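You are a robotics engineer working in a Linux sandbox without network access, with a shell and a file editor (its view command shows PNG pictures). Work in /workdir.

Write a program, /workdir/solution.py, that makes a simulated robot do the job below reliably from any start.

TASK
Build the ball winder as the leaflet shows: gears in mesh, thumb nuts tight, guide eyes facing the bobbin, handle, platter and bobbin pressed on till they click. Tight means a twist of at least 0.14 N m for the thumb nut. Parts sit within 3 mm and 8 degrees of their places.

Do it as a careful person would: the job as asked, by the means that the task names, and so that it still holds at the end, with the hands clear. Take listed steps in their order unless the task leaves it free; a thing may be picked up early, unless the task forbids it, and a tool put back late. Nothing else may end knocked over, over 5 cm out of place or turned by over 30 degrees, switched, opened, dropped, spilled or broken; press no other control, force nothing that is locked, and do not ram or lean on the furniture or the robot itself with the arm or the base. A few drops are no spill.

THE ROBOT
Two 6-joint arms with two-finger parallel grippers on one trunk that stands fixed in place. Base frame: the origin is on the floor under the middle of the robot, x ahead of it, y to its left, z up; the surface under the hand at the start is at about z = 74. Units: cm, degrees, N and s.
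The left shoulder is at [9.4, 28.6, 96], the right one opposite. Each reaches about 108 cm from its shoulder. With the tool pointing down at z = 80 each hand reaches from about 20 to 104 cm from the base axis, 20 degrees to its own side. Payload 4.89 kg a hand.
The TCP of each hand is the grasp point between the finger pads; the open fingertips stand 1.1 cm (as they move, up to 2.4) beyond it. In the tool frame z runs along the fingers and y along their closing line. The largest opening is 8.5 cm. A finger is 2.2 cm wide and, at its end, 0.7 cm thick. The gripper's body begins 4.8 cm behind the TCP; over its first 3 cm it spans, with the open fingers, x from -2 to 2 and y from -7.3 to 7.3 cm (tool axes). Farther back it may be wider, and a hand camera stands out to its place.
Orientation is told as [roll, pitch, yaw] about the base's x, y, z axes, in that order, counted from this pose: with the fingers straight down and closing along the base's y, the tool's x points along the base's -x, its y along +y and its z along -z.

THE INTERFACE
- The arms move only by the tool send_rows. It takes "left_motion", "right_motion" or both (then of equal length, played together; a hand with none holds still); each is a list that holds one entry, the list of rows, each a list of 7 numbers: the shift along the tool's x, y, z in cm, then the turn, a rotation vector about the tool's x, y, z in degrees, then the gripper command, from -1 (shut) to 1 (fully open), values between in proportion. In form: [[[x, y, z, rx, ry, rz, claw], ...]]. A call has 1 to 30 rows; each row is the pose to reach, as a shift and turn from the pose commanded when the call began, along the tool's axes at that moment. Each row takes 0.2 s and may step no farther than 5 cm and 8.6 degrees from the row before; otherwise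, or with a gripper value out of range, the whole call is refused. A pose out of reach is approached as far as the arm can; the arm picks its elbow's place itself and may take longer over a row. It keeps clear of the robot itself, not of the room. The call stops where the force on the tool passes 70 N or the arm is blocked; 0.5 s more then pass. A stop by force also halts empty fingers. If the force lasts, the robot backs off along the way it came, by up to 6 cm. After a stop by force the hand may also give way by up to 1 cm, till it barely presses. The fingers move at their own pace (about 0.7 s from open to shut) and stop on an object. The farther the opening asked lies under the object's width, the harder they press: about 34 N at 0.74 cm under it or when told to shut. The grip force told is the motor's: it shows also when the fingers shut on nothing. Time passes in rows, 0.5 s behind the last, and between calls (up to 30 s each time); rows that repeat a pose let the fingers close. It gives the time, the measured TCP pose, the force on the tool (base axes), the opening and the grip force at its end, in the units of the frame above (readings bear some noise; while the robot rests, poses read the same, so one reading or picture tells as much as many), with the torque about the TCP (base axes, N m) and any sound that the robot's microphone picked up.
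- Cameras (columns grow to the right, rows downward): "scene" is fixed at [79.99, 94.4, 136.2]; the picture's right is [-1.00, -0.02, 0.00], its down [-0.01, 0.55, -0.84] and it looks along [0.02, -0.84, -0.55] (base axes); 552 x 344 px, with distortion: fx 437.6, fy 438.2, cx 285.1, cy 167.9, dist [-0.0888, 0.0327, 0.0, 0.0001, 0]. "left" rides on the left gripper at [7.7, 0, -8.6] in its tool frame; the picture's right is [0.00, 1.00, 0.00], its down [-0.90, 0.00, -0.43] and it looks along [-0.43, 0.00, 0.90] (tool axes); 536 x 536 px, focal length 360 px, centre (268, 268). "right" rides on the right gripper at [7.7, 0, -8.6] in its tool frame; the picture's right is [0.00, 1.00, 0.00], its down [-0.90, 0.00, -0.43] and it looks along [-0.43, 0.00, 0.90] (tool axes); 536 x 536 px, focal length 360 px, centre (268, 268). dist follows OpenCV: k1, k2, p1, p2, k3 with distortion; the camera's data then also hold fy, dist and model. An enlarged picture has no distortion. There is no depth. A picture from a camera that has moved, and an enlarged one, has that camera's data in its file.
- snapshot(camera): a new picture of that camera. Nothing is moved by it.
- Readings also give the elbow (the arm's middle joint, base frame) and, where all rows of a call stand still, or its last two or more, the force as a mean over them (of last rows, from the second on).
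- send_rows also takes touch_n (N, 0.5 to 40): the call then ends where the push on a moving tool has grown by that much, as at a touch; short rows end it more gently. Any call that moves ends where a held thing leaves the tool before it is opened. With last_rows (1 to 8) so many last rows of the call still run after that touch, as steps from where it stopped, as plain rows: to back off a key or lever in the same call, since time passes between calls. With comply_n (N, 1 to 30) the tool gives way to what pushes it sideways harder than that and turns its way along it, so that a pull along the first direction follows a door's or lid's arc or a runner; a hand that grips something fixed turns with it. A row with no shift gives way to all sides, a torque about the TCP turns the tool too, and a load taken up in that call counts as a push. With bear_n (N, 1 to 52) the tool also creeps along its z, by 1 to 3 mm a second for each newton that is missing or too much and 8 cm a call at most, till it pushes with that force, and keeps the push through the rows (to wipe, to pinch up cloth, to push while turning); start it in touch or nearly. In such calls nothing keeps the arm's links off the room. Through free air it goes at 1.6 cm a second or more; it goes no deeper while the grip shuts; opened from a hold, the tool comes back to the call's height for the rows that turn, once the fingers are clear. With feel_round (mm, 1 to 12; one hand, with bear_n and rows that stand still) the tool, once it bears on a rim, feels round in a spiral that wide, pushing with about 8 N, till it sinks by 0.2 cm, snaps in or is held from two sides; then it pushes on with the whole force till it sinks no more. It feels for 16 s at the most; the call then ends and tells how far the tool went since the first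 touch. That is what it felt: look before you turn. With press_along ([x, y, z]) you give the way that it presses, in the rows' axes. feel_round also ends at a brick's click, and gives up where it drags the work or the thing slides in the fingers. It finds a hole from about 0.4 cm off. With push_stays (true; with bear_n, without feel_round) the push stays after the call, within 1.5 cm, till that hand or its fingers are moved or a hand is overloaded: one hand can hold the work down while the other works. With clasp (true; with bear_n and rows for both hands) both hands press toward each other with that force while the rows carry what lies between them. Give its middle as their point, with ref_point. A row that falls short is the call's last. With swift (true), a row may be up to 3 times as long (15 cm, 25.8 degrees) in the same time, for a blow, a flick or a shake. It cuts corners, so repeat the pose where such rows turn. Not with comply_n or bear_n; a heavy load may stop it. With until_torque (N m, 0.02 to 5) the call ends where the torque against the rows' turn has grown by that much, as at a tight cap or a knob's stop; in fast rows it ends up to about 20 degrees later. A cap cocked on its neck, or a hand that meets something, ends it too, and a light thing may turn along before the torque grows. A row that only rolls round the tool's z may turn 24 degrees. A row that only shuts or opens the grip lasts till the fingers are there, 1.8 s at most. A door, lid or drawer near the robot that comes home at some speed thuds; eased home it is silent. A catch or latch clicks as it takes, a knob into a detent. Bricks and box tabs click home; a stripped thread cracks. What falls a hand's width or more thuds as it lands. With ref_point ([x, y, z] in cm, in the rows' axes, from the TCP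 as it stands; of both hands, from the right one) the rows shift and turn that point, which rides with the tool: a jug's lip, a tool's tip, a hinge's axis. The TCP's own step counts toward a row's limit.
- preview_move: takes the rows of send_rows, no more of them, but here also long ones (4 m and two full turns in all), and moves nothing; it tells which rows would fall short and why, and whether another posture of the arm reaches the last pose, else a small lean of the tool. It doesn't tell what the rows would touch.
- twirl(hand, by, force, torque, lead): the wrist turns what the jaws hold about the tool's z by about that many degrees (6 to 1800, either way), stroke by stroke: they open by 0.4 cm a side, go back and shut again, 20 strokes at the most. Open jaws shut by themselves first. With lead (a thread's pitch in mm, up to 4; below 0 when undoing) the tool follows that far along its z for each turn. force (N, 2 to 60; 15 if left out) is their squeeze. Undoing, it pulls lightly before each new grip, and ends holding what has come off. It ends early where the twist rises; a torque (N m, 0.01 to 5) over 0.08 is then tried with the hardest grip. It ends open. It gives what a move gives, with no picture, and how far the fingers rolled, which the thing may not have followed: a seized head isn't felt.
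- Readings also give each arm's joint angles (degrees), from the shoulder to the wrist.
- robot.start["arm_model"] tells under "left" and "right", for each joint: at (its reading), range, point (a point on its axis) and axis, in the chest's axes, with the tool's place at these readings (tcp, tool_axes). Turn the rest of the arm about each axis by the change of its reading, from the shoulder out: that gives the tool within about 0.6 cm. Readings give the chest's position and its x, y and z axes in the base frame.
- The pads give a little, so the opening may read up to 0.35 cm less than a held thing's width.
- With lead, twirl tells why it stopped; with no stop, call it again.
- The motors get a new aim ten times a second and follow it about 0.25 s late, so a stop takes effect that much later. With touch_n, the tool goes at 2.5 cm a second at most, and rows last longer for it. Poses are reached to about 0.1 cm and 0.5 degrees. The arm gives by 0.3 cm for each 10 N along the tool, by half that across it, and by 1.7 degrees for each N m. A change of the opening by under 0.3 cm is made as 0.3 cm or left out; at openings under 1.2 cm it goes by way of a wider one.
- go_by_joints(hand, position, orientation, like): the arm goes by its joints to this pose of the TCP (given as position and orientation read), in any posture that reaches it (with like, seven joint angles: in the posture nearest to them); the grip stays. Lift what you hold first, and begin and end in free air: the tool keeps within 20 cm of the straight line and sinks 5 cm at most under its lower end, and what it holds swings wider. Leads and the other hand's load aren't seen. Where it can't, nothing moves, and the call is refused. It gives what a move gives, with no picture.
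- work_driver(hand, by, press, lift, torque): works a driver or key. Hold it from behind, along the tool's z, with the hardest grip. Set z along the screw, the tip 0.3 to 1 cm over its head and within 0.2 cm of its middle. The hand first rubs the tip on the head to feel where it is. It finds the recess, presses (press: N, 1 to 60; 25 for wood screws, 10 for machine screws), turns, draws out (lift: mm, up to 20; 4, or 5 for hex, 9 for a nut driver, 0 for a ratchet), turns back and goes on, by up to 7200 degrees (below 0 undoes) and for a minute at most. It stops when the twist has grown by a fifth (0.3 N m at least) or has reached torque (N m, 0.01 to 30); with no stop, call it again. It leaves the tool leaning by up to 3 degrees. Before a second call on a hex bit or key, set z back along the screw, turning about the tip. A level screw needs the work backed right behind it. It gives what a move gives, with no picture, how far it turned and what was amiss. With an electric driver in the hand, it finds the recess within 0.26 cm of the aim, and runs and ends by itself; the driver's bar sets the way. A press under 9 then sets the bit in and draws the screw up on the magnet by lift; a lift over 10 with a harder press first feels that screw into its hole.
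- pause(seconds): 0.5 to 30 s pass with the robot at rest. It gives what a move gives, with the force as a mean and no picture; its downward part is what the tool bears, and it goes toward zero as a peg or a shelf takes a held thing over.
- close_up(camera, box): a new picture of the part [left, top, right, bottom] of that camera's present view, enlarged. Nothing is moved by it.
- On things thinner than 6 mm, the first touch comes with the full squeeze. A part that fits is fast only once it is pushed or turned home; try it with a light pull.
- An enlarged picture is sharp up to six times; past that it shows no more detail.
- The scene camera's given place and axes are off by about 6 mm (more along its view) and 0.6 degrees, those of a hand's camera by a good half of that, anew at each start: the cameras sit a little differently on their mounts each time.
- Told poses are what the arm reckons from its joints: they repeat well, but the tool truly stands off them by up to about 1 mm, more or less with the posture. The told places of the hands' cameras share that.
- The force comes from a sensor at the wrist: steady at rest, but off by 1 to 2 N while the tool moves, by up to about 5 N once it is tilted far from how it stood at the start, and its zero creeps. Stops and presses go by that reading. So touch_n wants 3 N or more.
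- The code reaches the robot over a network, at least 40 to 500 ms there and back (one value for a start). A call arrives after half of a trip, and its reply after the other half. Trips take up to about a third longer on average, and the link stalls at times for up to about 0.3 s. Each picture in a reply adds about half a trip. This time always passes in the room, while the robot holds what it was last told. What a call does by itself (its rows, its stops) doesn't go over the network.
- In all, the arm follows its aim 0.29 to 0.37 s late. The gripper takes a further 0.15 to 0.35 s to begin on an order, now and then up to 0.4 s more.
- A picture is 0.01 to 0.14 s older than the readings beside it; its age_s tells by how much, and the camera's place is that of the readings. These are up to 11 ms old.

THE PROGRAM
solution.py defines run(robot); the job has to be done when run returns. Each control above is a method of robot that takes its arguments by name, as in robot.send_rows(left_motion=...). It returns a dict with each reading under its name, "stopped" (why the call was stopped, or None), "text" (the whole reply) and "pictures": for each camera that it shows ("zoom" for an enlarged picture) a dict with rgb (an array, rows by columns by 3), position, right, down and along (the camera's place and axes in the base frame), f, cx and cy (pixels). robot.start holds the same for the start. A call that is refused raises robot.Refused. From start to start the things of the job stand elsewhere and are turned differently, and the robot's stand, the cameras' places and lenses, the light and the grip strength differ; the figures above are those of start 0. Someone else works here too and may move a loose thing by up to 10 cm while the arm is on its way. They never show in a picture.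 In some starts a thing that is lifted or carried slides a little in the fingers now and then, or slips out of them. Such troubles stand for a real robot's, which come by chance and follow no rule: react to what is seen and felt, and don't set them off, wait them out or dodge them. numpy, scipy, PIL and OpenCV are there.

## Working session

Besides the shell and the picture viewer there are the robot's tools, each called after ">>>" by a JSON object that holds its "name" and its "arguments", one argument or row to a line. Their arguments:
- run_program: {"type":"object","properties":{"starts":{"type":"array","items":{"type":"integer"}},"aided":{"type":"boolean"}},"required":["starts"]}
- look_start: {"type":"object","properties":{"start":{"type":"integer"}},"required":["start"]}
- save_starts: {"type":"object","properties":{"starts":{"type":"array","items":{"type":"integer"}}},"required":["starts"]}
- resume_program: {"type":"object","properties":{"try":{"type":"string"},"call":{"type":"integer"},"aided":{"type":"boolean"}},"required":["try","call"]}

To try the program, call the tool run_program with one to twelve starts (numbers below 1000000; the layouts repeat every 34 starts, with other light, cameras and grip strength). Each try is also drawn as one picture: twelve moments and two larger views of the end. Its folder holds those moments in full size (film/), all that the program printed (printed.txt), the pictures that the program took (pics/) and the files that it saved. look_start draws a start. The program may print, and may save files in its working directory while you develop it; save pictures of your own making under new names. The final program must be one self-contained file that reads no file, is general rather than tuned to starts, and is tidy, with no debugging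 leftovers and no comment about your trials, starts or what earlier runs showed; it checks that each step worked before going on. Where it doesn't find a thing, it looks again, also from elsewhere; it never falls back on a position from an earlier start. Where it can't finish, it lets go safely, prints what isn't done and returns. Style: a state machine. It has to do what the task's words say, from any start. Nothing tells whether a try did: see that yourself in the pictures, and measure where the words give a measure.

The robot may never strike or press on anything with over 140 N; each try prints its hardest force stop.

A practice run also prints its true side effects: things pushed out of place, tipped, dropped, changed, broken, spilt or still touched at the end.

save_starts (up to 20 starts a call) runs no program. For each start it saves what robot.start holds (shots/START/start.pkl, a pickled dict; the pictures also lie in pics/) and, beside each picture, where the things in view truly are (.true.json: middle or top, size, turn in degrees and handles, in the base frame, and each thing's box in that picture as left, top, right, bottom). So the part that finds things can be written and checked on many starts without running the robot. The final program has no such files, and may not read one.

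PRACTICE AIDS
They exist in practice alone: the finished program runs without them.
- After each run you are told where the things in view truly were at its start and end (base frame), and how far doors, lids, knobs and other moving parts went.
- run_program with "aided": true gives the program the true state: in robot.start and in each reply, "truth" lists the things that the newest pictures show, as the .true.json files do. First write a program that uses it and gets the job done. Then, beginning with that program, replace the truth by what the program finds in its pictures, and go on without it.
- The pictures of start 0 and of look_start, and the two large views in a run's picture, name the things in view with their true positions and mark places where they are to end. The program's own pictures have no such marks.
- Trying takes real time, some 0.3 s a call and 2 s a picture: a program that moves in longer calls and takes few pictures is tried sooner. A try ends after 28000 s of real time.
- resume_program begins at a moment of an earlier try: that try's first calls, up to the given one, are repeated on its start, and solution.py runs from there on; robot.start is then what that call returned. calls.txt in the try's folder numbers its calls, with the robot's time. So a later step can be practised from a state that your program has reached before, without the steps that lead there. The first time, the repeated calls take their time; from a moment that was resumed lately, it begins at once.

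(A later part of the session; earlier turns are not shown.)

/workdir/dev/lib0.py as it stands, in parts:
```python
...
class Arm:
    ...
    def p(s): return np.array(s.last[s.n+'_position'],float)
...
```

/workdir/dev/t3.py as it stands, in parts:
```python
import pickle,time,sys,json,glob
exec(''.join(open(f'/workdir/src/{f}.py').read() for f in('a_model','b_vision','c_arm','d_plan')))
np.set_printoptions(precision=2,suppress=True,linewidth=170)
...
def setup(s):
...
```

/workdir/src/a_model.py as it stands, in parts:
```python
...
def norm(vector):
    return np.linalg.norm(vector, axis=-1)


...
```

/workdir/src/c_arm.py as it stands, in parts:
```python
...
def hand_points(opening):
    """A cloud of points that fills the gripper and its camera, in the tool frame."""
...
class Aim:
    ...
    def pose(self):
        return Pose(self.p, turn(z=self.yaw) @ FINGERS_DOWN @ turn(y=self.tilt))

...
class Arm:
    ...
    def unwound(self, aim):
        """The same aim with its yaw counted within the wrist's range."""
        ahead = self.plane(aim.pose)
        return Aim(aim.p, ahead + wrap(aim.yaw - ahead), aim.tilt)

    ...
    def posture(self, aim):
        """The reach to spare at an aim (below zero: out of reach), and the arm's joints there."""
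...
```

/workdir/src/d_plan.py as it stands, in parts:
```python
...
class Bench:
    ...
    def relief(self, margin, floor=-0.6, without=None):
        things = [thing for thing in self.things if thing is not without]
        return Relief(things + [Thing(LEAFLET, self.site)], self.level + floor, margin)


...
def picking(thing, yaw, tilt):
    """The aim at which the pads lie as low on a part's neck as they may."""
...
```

```bash
cd /workdir && cat > /tmp/t.py <<'EOF'
exec(open('/workdir/dev/t3.py').read().split("if __name__")[0])
r,A,B,P=setup(0)
print(A.root,A.offset,A.upper_arm,A.forearm,A.wrist,A.hand)
th=B.loose[9];B.loose=[th];rel=B.relief(.2,without=th)
for yaw in list(range(-60,61,15))+list(range(120,241,10)):
    row=''
    for tilt in (range(-30,-76,-5) if abs(yaw)<90 else range(30,76,5)):
        a=A.unwound(picking(th,yaw,tilt));s,j=A.posture(a)
        row+=f' {s:5.1f}/{j[:,2].min()-74.6:4.1f}/{rel.gap(a.pose(hand_points(3.8))):4.1f}'
    print(f'{yaw:4}',row)
out=[]
for s in range(34):
    r,A,B,P=setup(s);th=B.loose[9]
    out.append((s,th.pose.p[:2],[round(max(A.posture(A.unwound(picking(th,y,t)))[0] for y in range(0,360,3)),1) for t in (-35,-40,-45,45,50,55)]))
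for o in out: print(o[0],o[1],*o[2])
EOF
python3 /tmp/t.py
```

```text
[ 6.02 42.02 95.99] -13.405098536203921 42.50227557431296 39.195079532675315 14.13855027914615 14.200003521126467
 -60   -7.0/14.7/ 2.8  -6.6/13.5/ 2.8  -6.4/12.2/ 2.8  -6.2/10.7/ 2.8  -6.3/ 9.0/ 2.2  -6.5/ 7.2/ 1.0  -6.9/ 5.2/-0.2  -7.7/ 2.9/-1.3  -1.0/ 0.1/-2.6  -1.0/-2.7/-3.7
 -45   -5.9/13.0/ 2.8  -5.6/11.5/ 2.8  -5.3/ 9.9/ 2.8  -5.3/ 8.1/ 2.8  -5.5/ 6.2/ 2.2  -6.0/ 4.2/ 1.0  -6.8/ 2.1/-0.2  -7.9/-0.1/-1.3  -9.4/-2.6/-2.6 -11.3/-4.9/-3.7
 -30   -5.3/11.7/ 2.8  -4.9/10.1/ 2.8  -4.8/ 8.3/ 2.8  -4.8/ 6.5/ 2.8  -5.1/ 4.6/ 2.2  -5.7/ 2.6/ 1.0  -6.5/ 0.6/-0.2  -7.5/-1.4/-1.3  -8.9/-3.6/-2.6 -10.4/-5.5/-3.7
 -15   -5.0/10.9/ 2.8  -4.7/ 9.2/ 2.8  -4.6/ 7.4/ 2.8  -4.6/ 5.6/ 2.8  -4.9/ 3.7/ 2.2  -5.5/ 1.9/ 1.0  -6.2/-0.0/-0.2  -7.1/-1.9/-1.3  -8.3/-3.9/-2.6  -9.6/-5.7/-3.7
   0   -5.1/10.6/ 2.8  -4.8/ 8.9/ 2.8  -4.7/ 7.1/ 2.8  -4.8/ 5.3/ 2.8  -5.1/ 3.4/ 2.2  -5.6/ 1.6/ 1.0  -6.3/-0.3/-0.2  -7.2/-2.1/-1.3  -8.3/-4.1/-2.6  -9.5/-5.8/-3.7
  15   -5.4/10.7/ 2.8  -5.2/ 9.0/ 2.8  -5.1/ 7.2/ 2.8  -5.3/ 5.4/ 2.8  -5.6/ 3.5/ 2.2  -6.2/ 1.7/ 1.0  -6.9/-0.2/-0.2  -7.9/-2.0/-1.3  -9.0/-4.0/-2.6 -10.3/-5.8/-3.7
  30   -6.0/11.2/ 2.8  -5.8/ 9.5/ 2.8  -5.8/ 7.8/ 2.8  -6.0/ 5.9/ 2.8  -6.5/ 4.0/ 2.2  -7.1/ 2.1/ 1.0  -8.0/ 0.2/-0.2  -9.0/-1.7/-1.3 -10.3/-3.8/-2.6 -11.8/-5.6/-3.7
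  45   -6.9/12.2/ 2.8  -6.8/10.6/ 2.8  -6.8/ 8.9/ 2.8  -7.0/ 7.1/ 2.8  -7.5/ 5.2/ 2.2  -8.2/ 3.2/ 1.0  -9.1/ 1.1/-0.2 -10.3/-1.0/-1.3 -11.9/-3.3/-2.6 -13.6/-5.3/-3.7
  60   -8.1/13.7/ 2.8  -8.0/12.3/ 2.8  -8.0/10.8/ 2.8  -8.2/ 9.1/ 2.8  -8.5/ 7.3/ 2.2  -9.1/ 5.3/ 1.0  -9.9/ 3.1/-0.2 -11.1/ 0.8/-1.3 -12.8/-1.8/-2.6 -14.8/-4.3/-3.7
 120   -7.0/14.7/ 2.8  -6.6/13.5/ 2.8  -6.4/12.2/ 2.8  -6.2/10.7/ 2.8  -6.3/ 9.0/ 2.8  -6.5/ 7.2/ 2.8  -6.9/ 5.2/ 2.8  -7.7/ 2.9/ 2.8  -1.0/ 0.1/ 2.5  -1.0/-2.7/ 2.5
 130   -6.2/13.5/ 2.8  -5.9/12.1/ 2.8  -5.6/10.6/ 2.8  -5.6/ 8.9/ 2.8  -5.7/ 7.0/ 2.8  -6.1/ 5.0/ 2.8  -6.9/ 2.9/ 2.8  -7.9/ 0.6/ 2.8  -9.5/-2.0/ 2.5 -11.4/-4.4/ 2.5
 140   -5.7/12.5/ 2.8  -5.3/11.0/ 2.8  -5.1/ 9.3/ 2.8  -5.1/ 7.5/ 2.8  -5.4/ 5.6/ 2.8  -5.9/ 3.6/ 2.8  -6.7/ 1.5/ 2.8  -7.8/-0.7/ 2.8  -9.3/-3.0/ 2.5 -11.0/-5.1/ 2.5
 150   -5.3/11.7/ 2.8  -4.9/10.1/ 2.8  -4.8/ 8.3/ 2.8  -4.8/ 6.5/ 2.8  -5.1/ 4.6/ 2.8  -5.7/ 2.6/ 2.8  -6.5/ 0.6/ 2.8  -7.5/-1.4/ 2.8  -8.9/-3.6/ 2.5 -10.4/-5.5/ 2.5
 160   -5.1/11.2/ 2.8  -4.7/ 9.5/ 2.8  -4.6/ 7.7/ 2.8  -4.7/ 5.8/ 2.8  -5.0/ 4.0/ 2.8  -5.5/ 2.1/ 2.8  -6.3/ 0.1/ 2.8  -7.2/-1.8/ 2.8  -8.5/-3.8/ 2.5  -1.0/-5.6/ 2.5
 170   -5.0/10.8/ 2.8  -4.7/ 9.1/ 2.8  -4.6/ 7.3/ 2.8  -4.6/ 5.4/ 2.8  -5.0/ 3.6/ 2.8  -5.5/ 1.7/ 2.8  -6.2/-0.1/ 2.8  -1.0/-2.0/ 2.8  -1.0/-4.0/ 2.5  -1.0/-5.7/ 2.5
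 180   -1.0/10.6/ 2.8  -1.0/ 8.9/ 2.8  -1.0/ 7.1/ 2.8  -1.0/ 5.3/ 2.8  -1.0/ 3.4/ 2.8  -1.0/ 1.6/ 2.8  -1.0/-0.3/ 2.8  -1.0/-2.1/ 2.8  -1.0/-4.1/ 2.5  -1.0/-5.8/ 2.5
 190   -1.0/10.6/ 2.8  -1.0/ 8.9/ 2.8  -1.0/ 7.1/ 2.8  -1.0/ 5.3/ 2.8  -1.0/ 3.4/ 2.8  -1.0/ 1.6/ 2.8  -1.0/-0.3/ 2.8  -1.0/-2.1/ 2.8  -1.0/-4.1/ 2.5  -1.0/-5.8/ 2.5
 200   -5.6/10.8/ 2.8  -5.4/ 9.1/ 2.8  -5.3/ 7.3/ 2.8  -5.5/ 5.5/ 2.8  -5.9/ 3.6/ 2.8  -6.5/ 1.8/ 2.8  -7.2/-0.1/ 2.8  -1.0/-2.0/ 2.8  -1.0/-4.0/ 2.5  -1.0/-5.7/ 2.5
 210   -6.0/11.2/ 2.8  -5.8/ 9.5/ 2.8  -5.8/ 7.8/ 2.8  -6.0/ 5.9/ 2.8  -6.5/ 4.0/ 2.8  -7.1/ 2.1/ 2.8  -8.0/ 0.2/ 2.8  -9.0/-1.7/ 2.8 -10.3/-3.8/ 2.5 -11.8/-5.6/ 2.5
 220   -6.6/11.8/ 2.8  -6.4/10.2/ 2.8  -6.5/ 8.4/ 2.8  -6.7/ 6.6/ 2.8  -7.1/ 4.7/ 2.8  -7.8/ 2.7/ 2.8  -8.7/ 0.7/ 2.8  -9.9/-1.3/ 2.8 -11.4/-3.5/ 2.5 -13.0/-5.4/ 2.5
 230   -7.3/12.6/ 2.8  -7.1/11.1/ 2.8  -7.2/ 9.4/ 2.8  -7.4/ 7.6/ 2.8  -7.8/ 5.7/ 2.8  -8.5/ 3.7/ 2.8  -9.4/ 1.6/ 2.8 -10.7/-0.6/ 2.8 -12.3/-2.9/ 2.5 -14.1/-5.1/ 2.5
 240   -8.1/13.7/ 2.8  -8.0/12.3/ 2.8  -8.0/10.8/ 2.8  -8.2/ 9.1/ 2.8  -8.5/ 7.3/ 2.8  -9.1/ 5.3/ 2.8  -9.9/ 3.1/ 2.8 -11.1/ 0.8/ 2.8 -12.8/-1.8/ 2.5 -14.8/-4.3/ 2.5
0 [113.19  36.65] -1.0 -1.0 -1.0 -1.0 -1.0 -1.0
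1 [113.19  36.65] -1.0 -1.0 -1.0 -1.0 -1.0 -1.0
2 [113.19  36.65] -1.0 -1.0 -1.0 -1.0 -1.0 -1.0
3 [111.59  35.15] -1.0 -1.0 -1.0 -1.0 -1.0 -1.0
4 [113.19  36.65] -1.0 -1.0 -1.0 -1.0 -1.0 -1.0
5 [109.89  32.65] -1.0 -1.0 -1.0 -1.0 -1.0 -1.0
6 [113.19  36.65] -1.0 -1.0 -1.0 -1.0 -1.0 -1.0
7 [113.39  36.15] -1.0 -1.0 -1.0 -1.0 -1.0 -1.0
8 [113.19  36.65] -1.0 -1.0 -1.0 -1.0 -1.0 -1.0
9 [113.19  36.65] -1.0 -1.0 -1.0 -1.0 -1.0 -1.0
10 [113.19  36.65] -1.0 -1.0 -1.0 -1.0 -1.0 -1.0
11 [112.99  36.55] -1.0 -1.0 -1.0 -1.0 -1.0 -1.0
12 [113.19  36.65] -1.0 -1.0 -1.0 -1.0 -1.0 -1.0
13 [113.19  36.65] -1.0 -1.0 -1.0 -1.0 -1.0 -1.0
14 [113.19  36.65] -1.0 -1.0 -1.0 -1.0 -1.0 -1.0
15 [113.19  36.65] -1.0 -1.0 -1.0 -1.0 -1.0 -1.0
16 [112.39  34.85] -1.0 -1.0 -1.0 -1.0 -1.0 -1.0
17 [113.19  36.65] -1.0 -1.0 -1.0 -1.0 -1.0 -1.0
18 [112.09  34.95] -1.0 -1.0 -1.0 -1.0 -1.0 -1.0
19 [111.82  34.04] -1.0 -1.0 -1.0 -1.0 -1.0 -1.0
20 [113.19  36.65] -1.0 -1.0 -1.0 -1.0 -1.0 -1.0
21 [112.89  35.85] -1.0 -1.0 -1.0 -1.0 -1.0 -1.0
22 [113.19  36.65] -1.0 -1.0 -1.0 -1.0 -1.0 -1.0
23 [113.19  36.65] -1.0 -1.0 -1.0 -1.0 -1.0 -1.0
24 [113.19  36.65] -1.0 -1.0 -1.0 -1.0 -1.0 -1.0
25 [113.19  36.65] -1.0 -1.0 -1.0 -1.0 -1.0 -1.0
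26 [113.19  36.65] -1.0 -1.0 -1.0 -1.0 -1.0 -1.0
27 [109.79  32.65] -1.0 -1.0 -1.0 -1.0 -1.0 -1.0
28 [113.19  36.65] -1.0 -1.0 -1.0 -1.0 -1.0 -1.0
29 [113.19  36.65] -1.0 -1.0 -1.0 -1.0 -1.0 -1.0
30 [111.39  34.85] -1.0 -1.0 -1.0 -1.0 -1.0 -1.0
31 [113.19  36.65] -1.0 -1.0 -1.0 -1.0 -1.0 -1.0
32 [108.89  31.65] -0.8 -0.6 -0.7 -0.7 -1.0 -1.0
33 [113.19  36.65] -1.0 -1.0 -1.0 -1.0 -1.0 -1.0
```

```bash
cd /workdir && cat > dev/ed.py <<'EOF'
class Ed:
    def __init__(s,f): s.f=f'/workdir/src/{f}.py'
    def __enter__(s): s.t=open(s.f).read(); return s
    def __call__(s,a,b):
        assert s.t.count(a)==1,(a,s.t.count(a)); s.t=s.t.replace(a,b)
    def span(s,a,b,new):
        assert s.t.count(a)==1,(a,s.t.count(a)); i=s.t.index(a); j=s.t.index(b,i+1) if b else len(s.t); s.t=s.t[:i]+new+s.t[j:]
    def __exit__(s,e,*a):
        if e is None: open(s.f,'w').write(s.t)
EOF
python3 - <<'EOF'
import sys;sys.path.insert(0,'/workdir/dev')
from ed import Ed
with Ed('c_arm') as e:
    e('''        self.wrist = norm(joints[6] - joints[5])
        self.hand = norm(chest(model["tcp"]) - joints[6])
''','''        beyond = (chest(model["tcp"]) - joints[5]) @ chest.R
        self.wrist, self.hand = abs(beyond @ model["axis"][5]), abs(beyond @ model["axis"][6])
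''')
EOF
python3 /tmp/t.py | awk 'NR<30 || NR==56'; python3 dev/t3.py 0
```

```text
[ 6.02 42.02 95.99] -13.405098536203921 42.50227557431296 39.195079532675315 9.999580400176802 24.20217500008699
 -60   -8.4/23.7/ 2.8  -7.6/22.6/ 2.8  -6.9/21.4/ 2.8  -6.3/19.7/ 2.8  -5.8/17.7/ 2.2  -5.5/15.6/ 1.0  -5.4/13.2/-0.2  -5.6/10.6/-1.3  -1.0/ 7.5/-2.6  -1.0/ 4.3/-3.7
 -45   -5.9/22.7/ 2.8  -4.8/21.5/ 2.8  -3.8/19.7/ 2.8  -3.0/17.6/ 2.8  -2.5/15.4/ 2.2  -2.2/13.0/ 1.0  -2.3/10.4/-0.2  -2.7/ 7.7/-1.3  -3.5/ 4.7/-2.6  -4.8/ 1.7/-3.7
 -30   -4.1/22.0/ 2.8  -2.8/20.4/ 2.8  -1.6/18.4/ 2.8  -0.7/16.3/ 2.8  -0.1/14.0/ 2.2   0.2/11.6/ 1.0   0.2/ 9.1/-0.2  -0.1/ 6.5/-1.3  -0.9/ 3.7/-2.6  -1.9/ 1.1/-3.7
 -15   -3.1/21.5/ 2.8  -1.7/19.7/ 2.8  -0.4/17.7/ 2.8   0.5/15.6/ 2.8   1.2/13.3/ 2.2   1.7/10.9/ 1.0   1.8/ 8.5/-0.2   1.6/ 6.1/-1.3   1.0/ 3.4/-2.6   0.2/ 0.9/-3.7
   0   -2.9/21.3/ 2.8  -1.5/19.4/ 2.8  -0.3/17.4/ 2.8   0.7/15.3/ 2.8   1.4/13.0/ 2.2   1.9/10.7/ 1.0   2.0/ 8.3/-0.2   1.9/ 5.9/-1.3   1.4/ 3.2/-2.6   0.6/ 0.8/-3.7
  15   -3.6/21.4/ 2.8  -2.3/19.5/ 2.8  -1.1/17.5/ 2.8  -0.3/15.3/ 2.8   0.4/13.1/ 2.2   0.7/10.8/ 1.0   0.8/ 8.4/-0.2   0.5/ 5.9/-1.3  -0.0/ 3.3/-2.6  -0.8/ 0.8/-3.7
  30   -5.0/21.7/ 2.8  -3.9/20.0/ 2.8  -3.0/17.9/ 2.8  -2.3/15.8/ 2.8  -1.8/13.5/ 2.2  -1.6/11.2/ 1.0  -1.8/ 8.7/-0.2  -2.2/ 6.2/-1.3  -2.9/ 3.5/-2.6  -3.9/ 0.9/-3.7
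  45   -7.1/22.3/ 2.8  -6.3/20.8/ 2.8  -5.6/18.9/ 2.8  -5.1/16.8/ 2.8  -4.8/14.5/ 2.2  -4.8/12.1/ 1.0  -5.1/ 9.5/-0.2  -5.7/ 6.9/-1.3  -6.7/ 4.0/-2.6  -8.0/ 1.3/-3.7
  60   -9.8/23.1/ 2.8  -9.2/21.9/ 2.8  -8.8/20.3/ 2.8  -8.5/18.4/ 2.8  -8.4/16.2/ 2.2  -8.4/13.9/ 1.0  -8.7/11.3/-0.2  -9.4/ 8.6/-1.3 -10.4/ 5.4/-2.6  -1.0/ 2.4/-3.7
 120   -8.4/23.7/ 2.8  -7.6/22.6/ 2.8  -6.9/21.4/ 2.8  -6.3/19.7/ 2.8  -5.8/17.7/ 2.8  -5.5/15.6/ 2.8  -5.4/13.2/ 2.8  -5.6/10.6/ 2.8  -1.0/ 7.5/ 2.5  -1.0/ 4.3/ 2.5
 130   -6.7/23.0/ 2.8  -5.6/21.8/ 2.8  -4.7/20.2/ 2.8  -4.0/18.2/ 2.8  -3.5/16.1/ 2.8  -3.2/13.7/ 2.8  -3.2/11.2/ 2.8  -3.6/ 8.4/ 2.8  -4.4/ 5.3/ 2.5  -5.8/ 2.2/ 2.5
 140   -5.2/22.5/ 2.8  -4.0/21.1/ 2.8  -3.0/19.2/ 2.8  -2.2/17.1/ 2.8  -1.6/14.8/ 2.8  -1.3/12.4/ 2.8  -1.4/ 9.9/ 2.8  -1.8/ 7.2/ 2.8  -2.6/ 4.2/ 2.5  -3.8/ 1.4/ 2.5
 150   -4.1/22.0/ 2.8  -2.8/20.4/ 2.8  -1.6/18.4/ 2.8  -0.7/16.3/ 2.8  -0.1/14.0/ 2.8   0.2/11.6/ 2.8   0.2/ 9.1/ 2.8  -0.1/ 6.5/ 2.8  -0.9/ 3.7/ 2.5  -1.9/ 1.1/ 2.5
 160   -3.3/21.7/ 2.8  -1.9/19.9/ 2.8  -0.7/17.9/ 2.8   0.2/15.7/ 2.8   0.9/13.5/ 2.8   1.3/11.1/ 2.8   1.4/ 8.7/ 2.8   1.1/ 6.2/ 2.8   0.5/ 3.4/ 2.5  -0.3/ 0.9/ 2.5
 170   -3.0/21.5/ 2.8  -1.5/19.6/ 2.8  -0.3/17.6/ 2.8   0.7/15.4/ 2.8   1.4/13.2/ 2.8   1.9/10.8/ 2.8   2.0/ 8.4/ 2.8  -1.0/ 6.0/ 2.8  -1.0/ 3.3/ 2.5  -1.0/ 0.8/ 2.5
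 180   -1.0/21.3/ 2.8  -1.0/19.4/ 2.8  -1.0/17.4/ 2.8  -1.0/15.3/ 2.8  -1.0/13.0/ 2.8  -1.0/10.7/ 2.8  -1.0/ 8.3/ 2.8  -1.0/ 5.9/ 2.8  -1.0/ 3.2/ 2.5  -1.0/ 0.8/ 2.5
 190   -1.0/21.3/ 2.8  -1.0/19.4/ 2.8  -1.0/17.4/ 2.8  -1.0/15.3/ 2.8  -1.0/13.0/ 2.8  -1.0/10.7/ 2.8  -1.0/ 8.3/ 2.8  -1.0/ 5.9/ 2.8  -1.0/ 3.3/ 2.5  -1.0/ 0.8/ 2.5
 200   -4.0/21.5/ 2.8  -2.7/19.6/ 2.8  -1.6/17.6/ 2.8  -0.8/15.4/ 2.8  -0.3/13.2/ 2.8   0.0/10.9/ 2.8   0.0/ 8.5/ 2.8  -0.2/ 6.0/ 2.8  -1.0/ 3.3/ 2.5  -1.0/ 0.9/ 2.5
 210   -5.0/21.7/ 2.8  -3.9/20.0/ 2.8  -3.0/17.9/ 2.8  -2.3/15.8/ 2.8  -1.8/13.5/ 2.8  -1.6/11.2/ 2.8  -1.8/ 8.7/ 2.8  -2.2/ 6.2/ 2.8  -2.9/ 3.5/ 2.5  -3.9/ 0.9/ 2.5
 220   -6.4/22.1/ 2.8  -5.4/20.5/ 2.8  -4.6/18.5/ 2.8  -4.1/16.4/ 2.8  -3.7/14.1/ 2.8  -3.7/11.7/ 2.8  -3.9/ 9.2/ 2.8  -4.5/ 6.6/ 2.8  -5.4/ 3.7/ 2.5  -6.6/ 1.1/ 2.5
 230   -8.0/22.5/ 2.8  -7.2/21.2/ 2.8  -6.6/19.3/ 2.8  -6.1/17.2/ 2.8  -5.9/15.0/ 2.8  -6.0/12.6/ 2.8  -6.3/10.0/ 2.8  -7.0/ 7.3/ 2.8  -8.0/ 4.3/ 2.5  -9.4/ 1.5/ 2.5
 240   -9.8/23.1/ 2.8  -9.2/21.9/ 2.8  -8.8/20.3/ 2.8  -8.5/18.4/ 2.8  -8.4/16.2/ 2.8  -8.4/13.9/ 2.8  -8.7/11.3/ 2.8  -9.4/ 8.6/ 2.8 -10.4/ 5.4/ 2.5  -1.0/ 2.4/ 2.5
0 [113.19  36.65] -1.0 -0.2 0.8 0.8 1.5 1.9
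1 [113.19  36.65] -1.0 -0.2 0.8 0.8 1.5 1.9
2 [113.19  36.65] -1.0 -0.2 0.8 0.8 1.5 1.9
3 [111.59  35.15] 0.1 1.3 2.3 2.3 3.0 3.4
4 [113.19  36.65] -1.0 -0.2 0.8 0.8 1.5 1.9
5 [109.89  32.65] 1.6 2.8 3.8 3.8 4.5 5.0
32 [108.89  31.65] 2.5 3.8 4.7 4.7 5.4 5.8
0 [84.2 11.9 74.6]
thrust collar     [83.49 30.99 77.18] y5 t0 s14.4 -> [89.73 17.43 79.98] y0 t0 s5.0 3 3 lift 7.6 wrist 26.8 | vp [79.77 16.3  94.53] y-45 t-20 s19.0 0.7 0.1
thrust collar     [79.25 26.75 77.18] y15 t0 s17.9 -> [84.38 12.08 79.98] y15 t0 s8.4 3 3 lift 7.6 wrist 26.8 | vp [79.77 16.3  94.53] y-45 t-20 s19.0 0.7 0.1
thrust collar     [75.01 22.51 77.18] y-5 t0 s21.0 -> [81.16  8.86 79.98] y0 t0 s10.2 3 3 lift 7.6 wrist 26.8 | vp [79.77 16.3  94.53] y-45 t-20 s19.0 0.8 0.1
spindle pinion    [101.54  42.33  78.89] y-5 t-10 s1.0 -> [80.88  9.05 82.49] y-35 t-10 s14.5 3 3 lift 7.6 wrist 26.4 | vp [79.77 16.3  94.53] y-45 t-20 s19.0 1.1 0.1
idler gear        [94.1  35.94 78.15] y5 t0 s4.2 -> [84.38 12.08 81.75] y15 t0 s8.2 3 3 lift 9.6 wrist 27.8 | vp [79.77 16.3  94.53] y-45 t-20 s19.0 0.6 0.1
crank gear        [105.06  27.49  78.36] y-5 t-25 s1.9 -> [89.38 17.46 81.96] y-5 t-25 s14.9 3 3 lift 7.6 wrist 21.5 | vp [79.77 16.3  94.53] y-45 t-20 s19.0 0.4 0.1
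thumb nut         [70.06 17.56 77.35] y-15 t0 s24.2 -> [89.73 17.43 83.22] y-15 t0 s4.6 3 3 lift 7.6 wrist 27.0 | vp [79.77 16.3  94.53] y-45 t-20 s19.0 0.8 0.1
thumb nut         [65.46 12.96 77.35] y-5 t0 s26.6 -> [84.38 12.08 83.22] y-0 t0 s8.0 3 3 lift 9.3 wrist 27.0 | vp [79.77 16.3  94.53] y-45 t-20 s19.0 0.9 0.1
bobbin platter    [59.1   3.06 77.7 ] y-25 t0 s26.9 -> [81.16  8.86 85.5 ] y-30 t0 s9.4 3 3 lift 9.6 wrist 27.3 | vp [79.77 16.3  94.53] y-45 t-20 s19.0 0.8 0.1
crank handle      [111.83  36.77  79.8 ] y-5 t-45 s0.8 -> [90.76 19.83 84.4 ] y0 t-45 s18.9 3 3 lift 8.1 wrist 15.3 | vp [79.77 16.3  94.53] y-45 t-20 s19.0 0.3 0.1
winder bobbin     [51.67 -5.07 81.22] y-35 t0 s26.7 -> [81.16  8.86 89.32] y-30 t0 s8.5 3 3 lift 11.5 wrist 30.8 | vp [79.77 16.3  94.53] y-45 t-20 s19.0 0.8 0.1
tall yarn guide   [ 63.34 -13.2   84.05] y45 t0 s12.2 -> [77.98  0.87 84.85] y45 t0 s8.7 3 3 lift 9.0 wrist 33.6 | vp [79.77 16.3  94.53] y-45 t-20 s19.0 0.1 0.1
short yarn guide  [68.17 -8.13 81.23] y-45 t-5 s14.5 -> [73.05  5.8  82.03] y-45 t-5 s18.0 3 3 lift 5.6 wrist 29.9 | vp [79.77 16.3  94.53] y-45 t-20 s19.0 0.3 0.1
```

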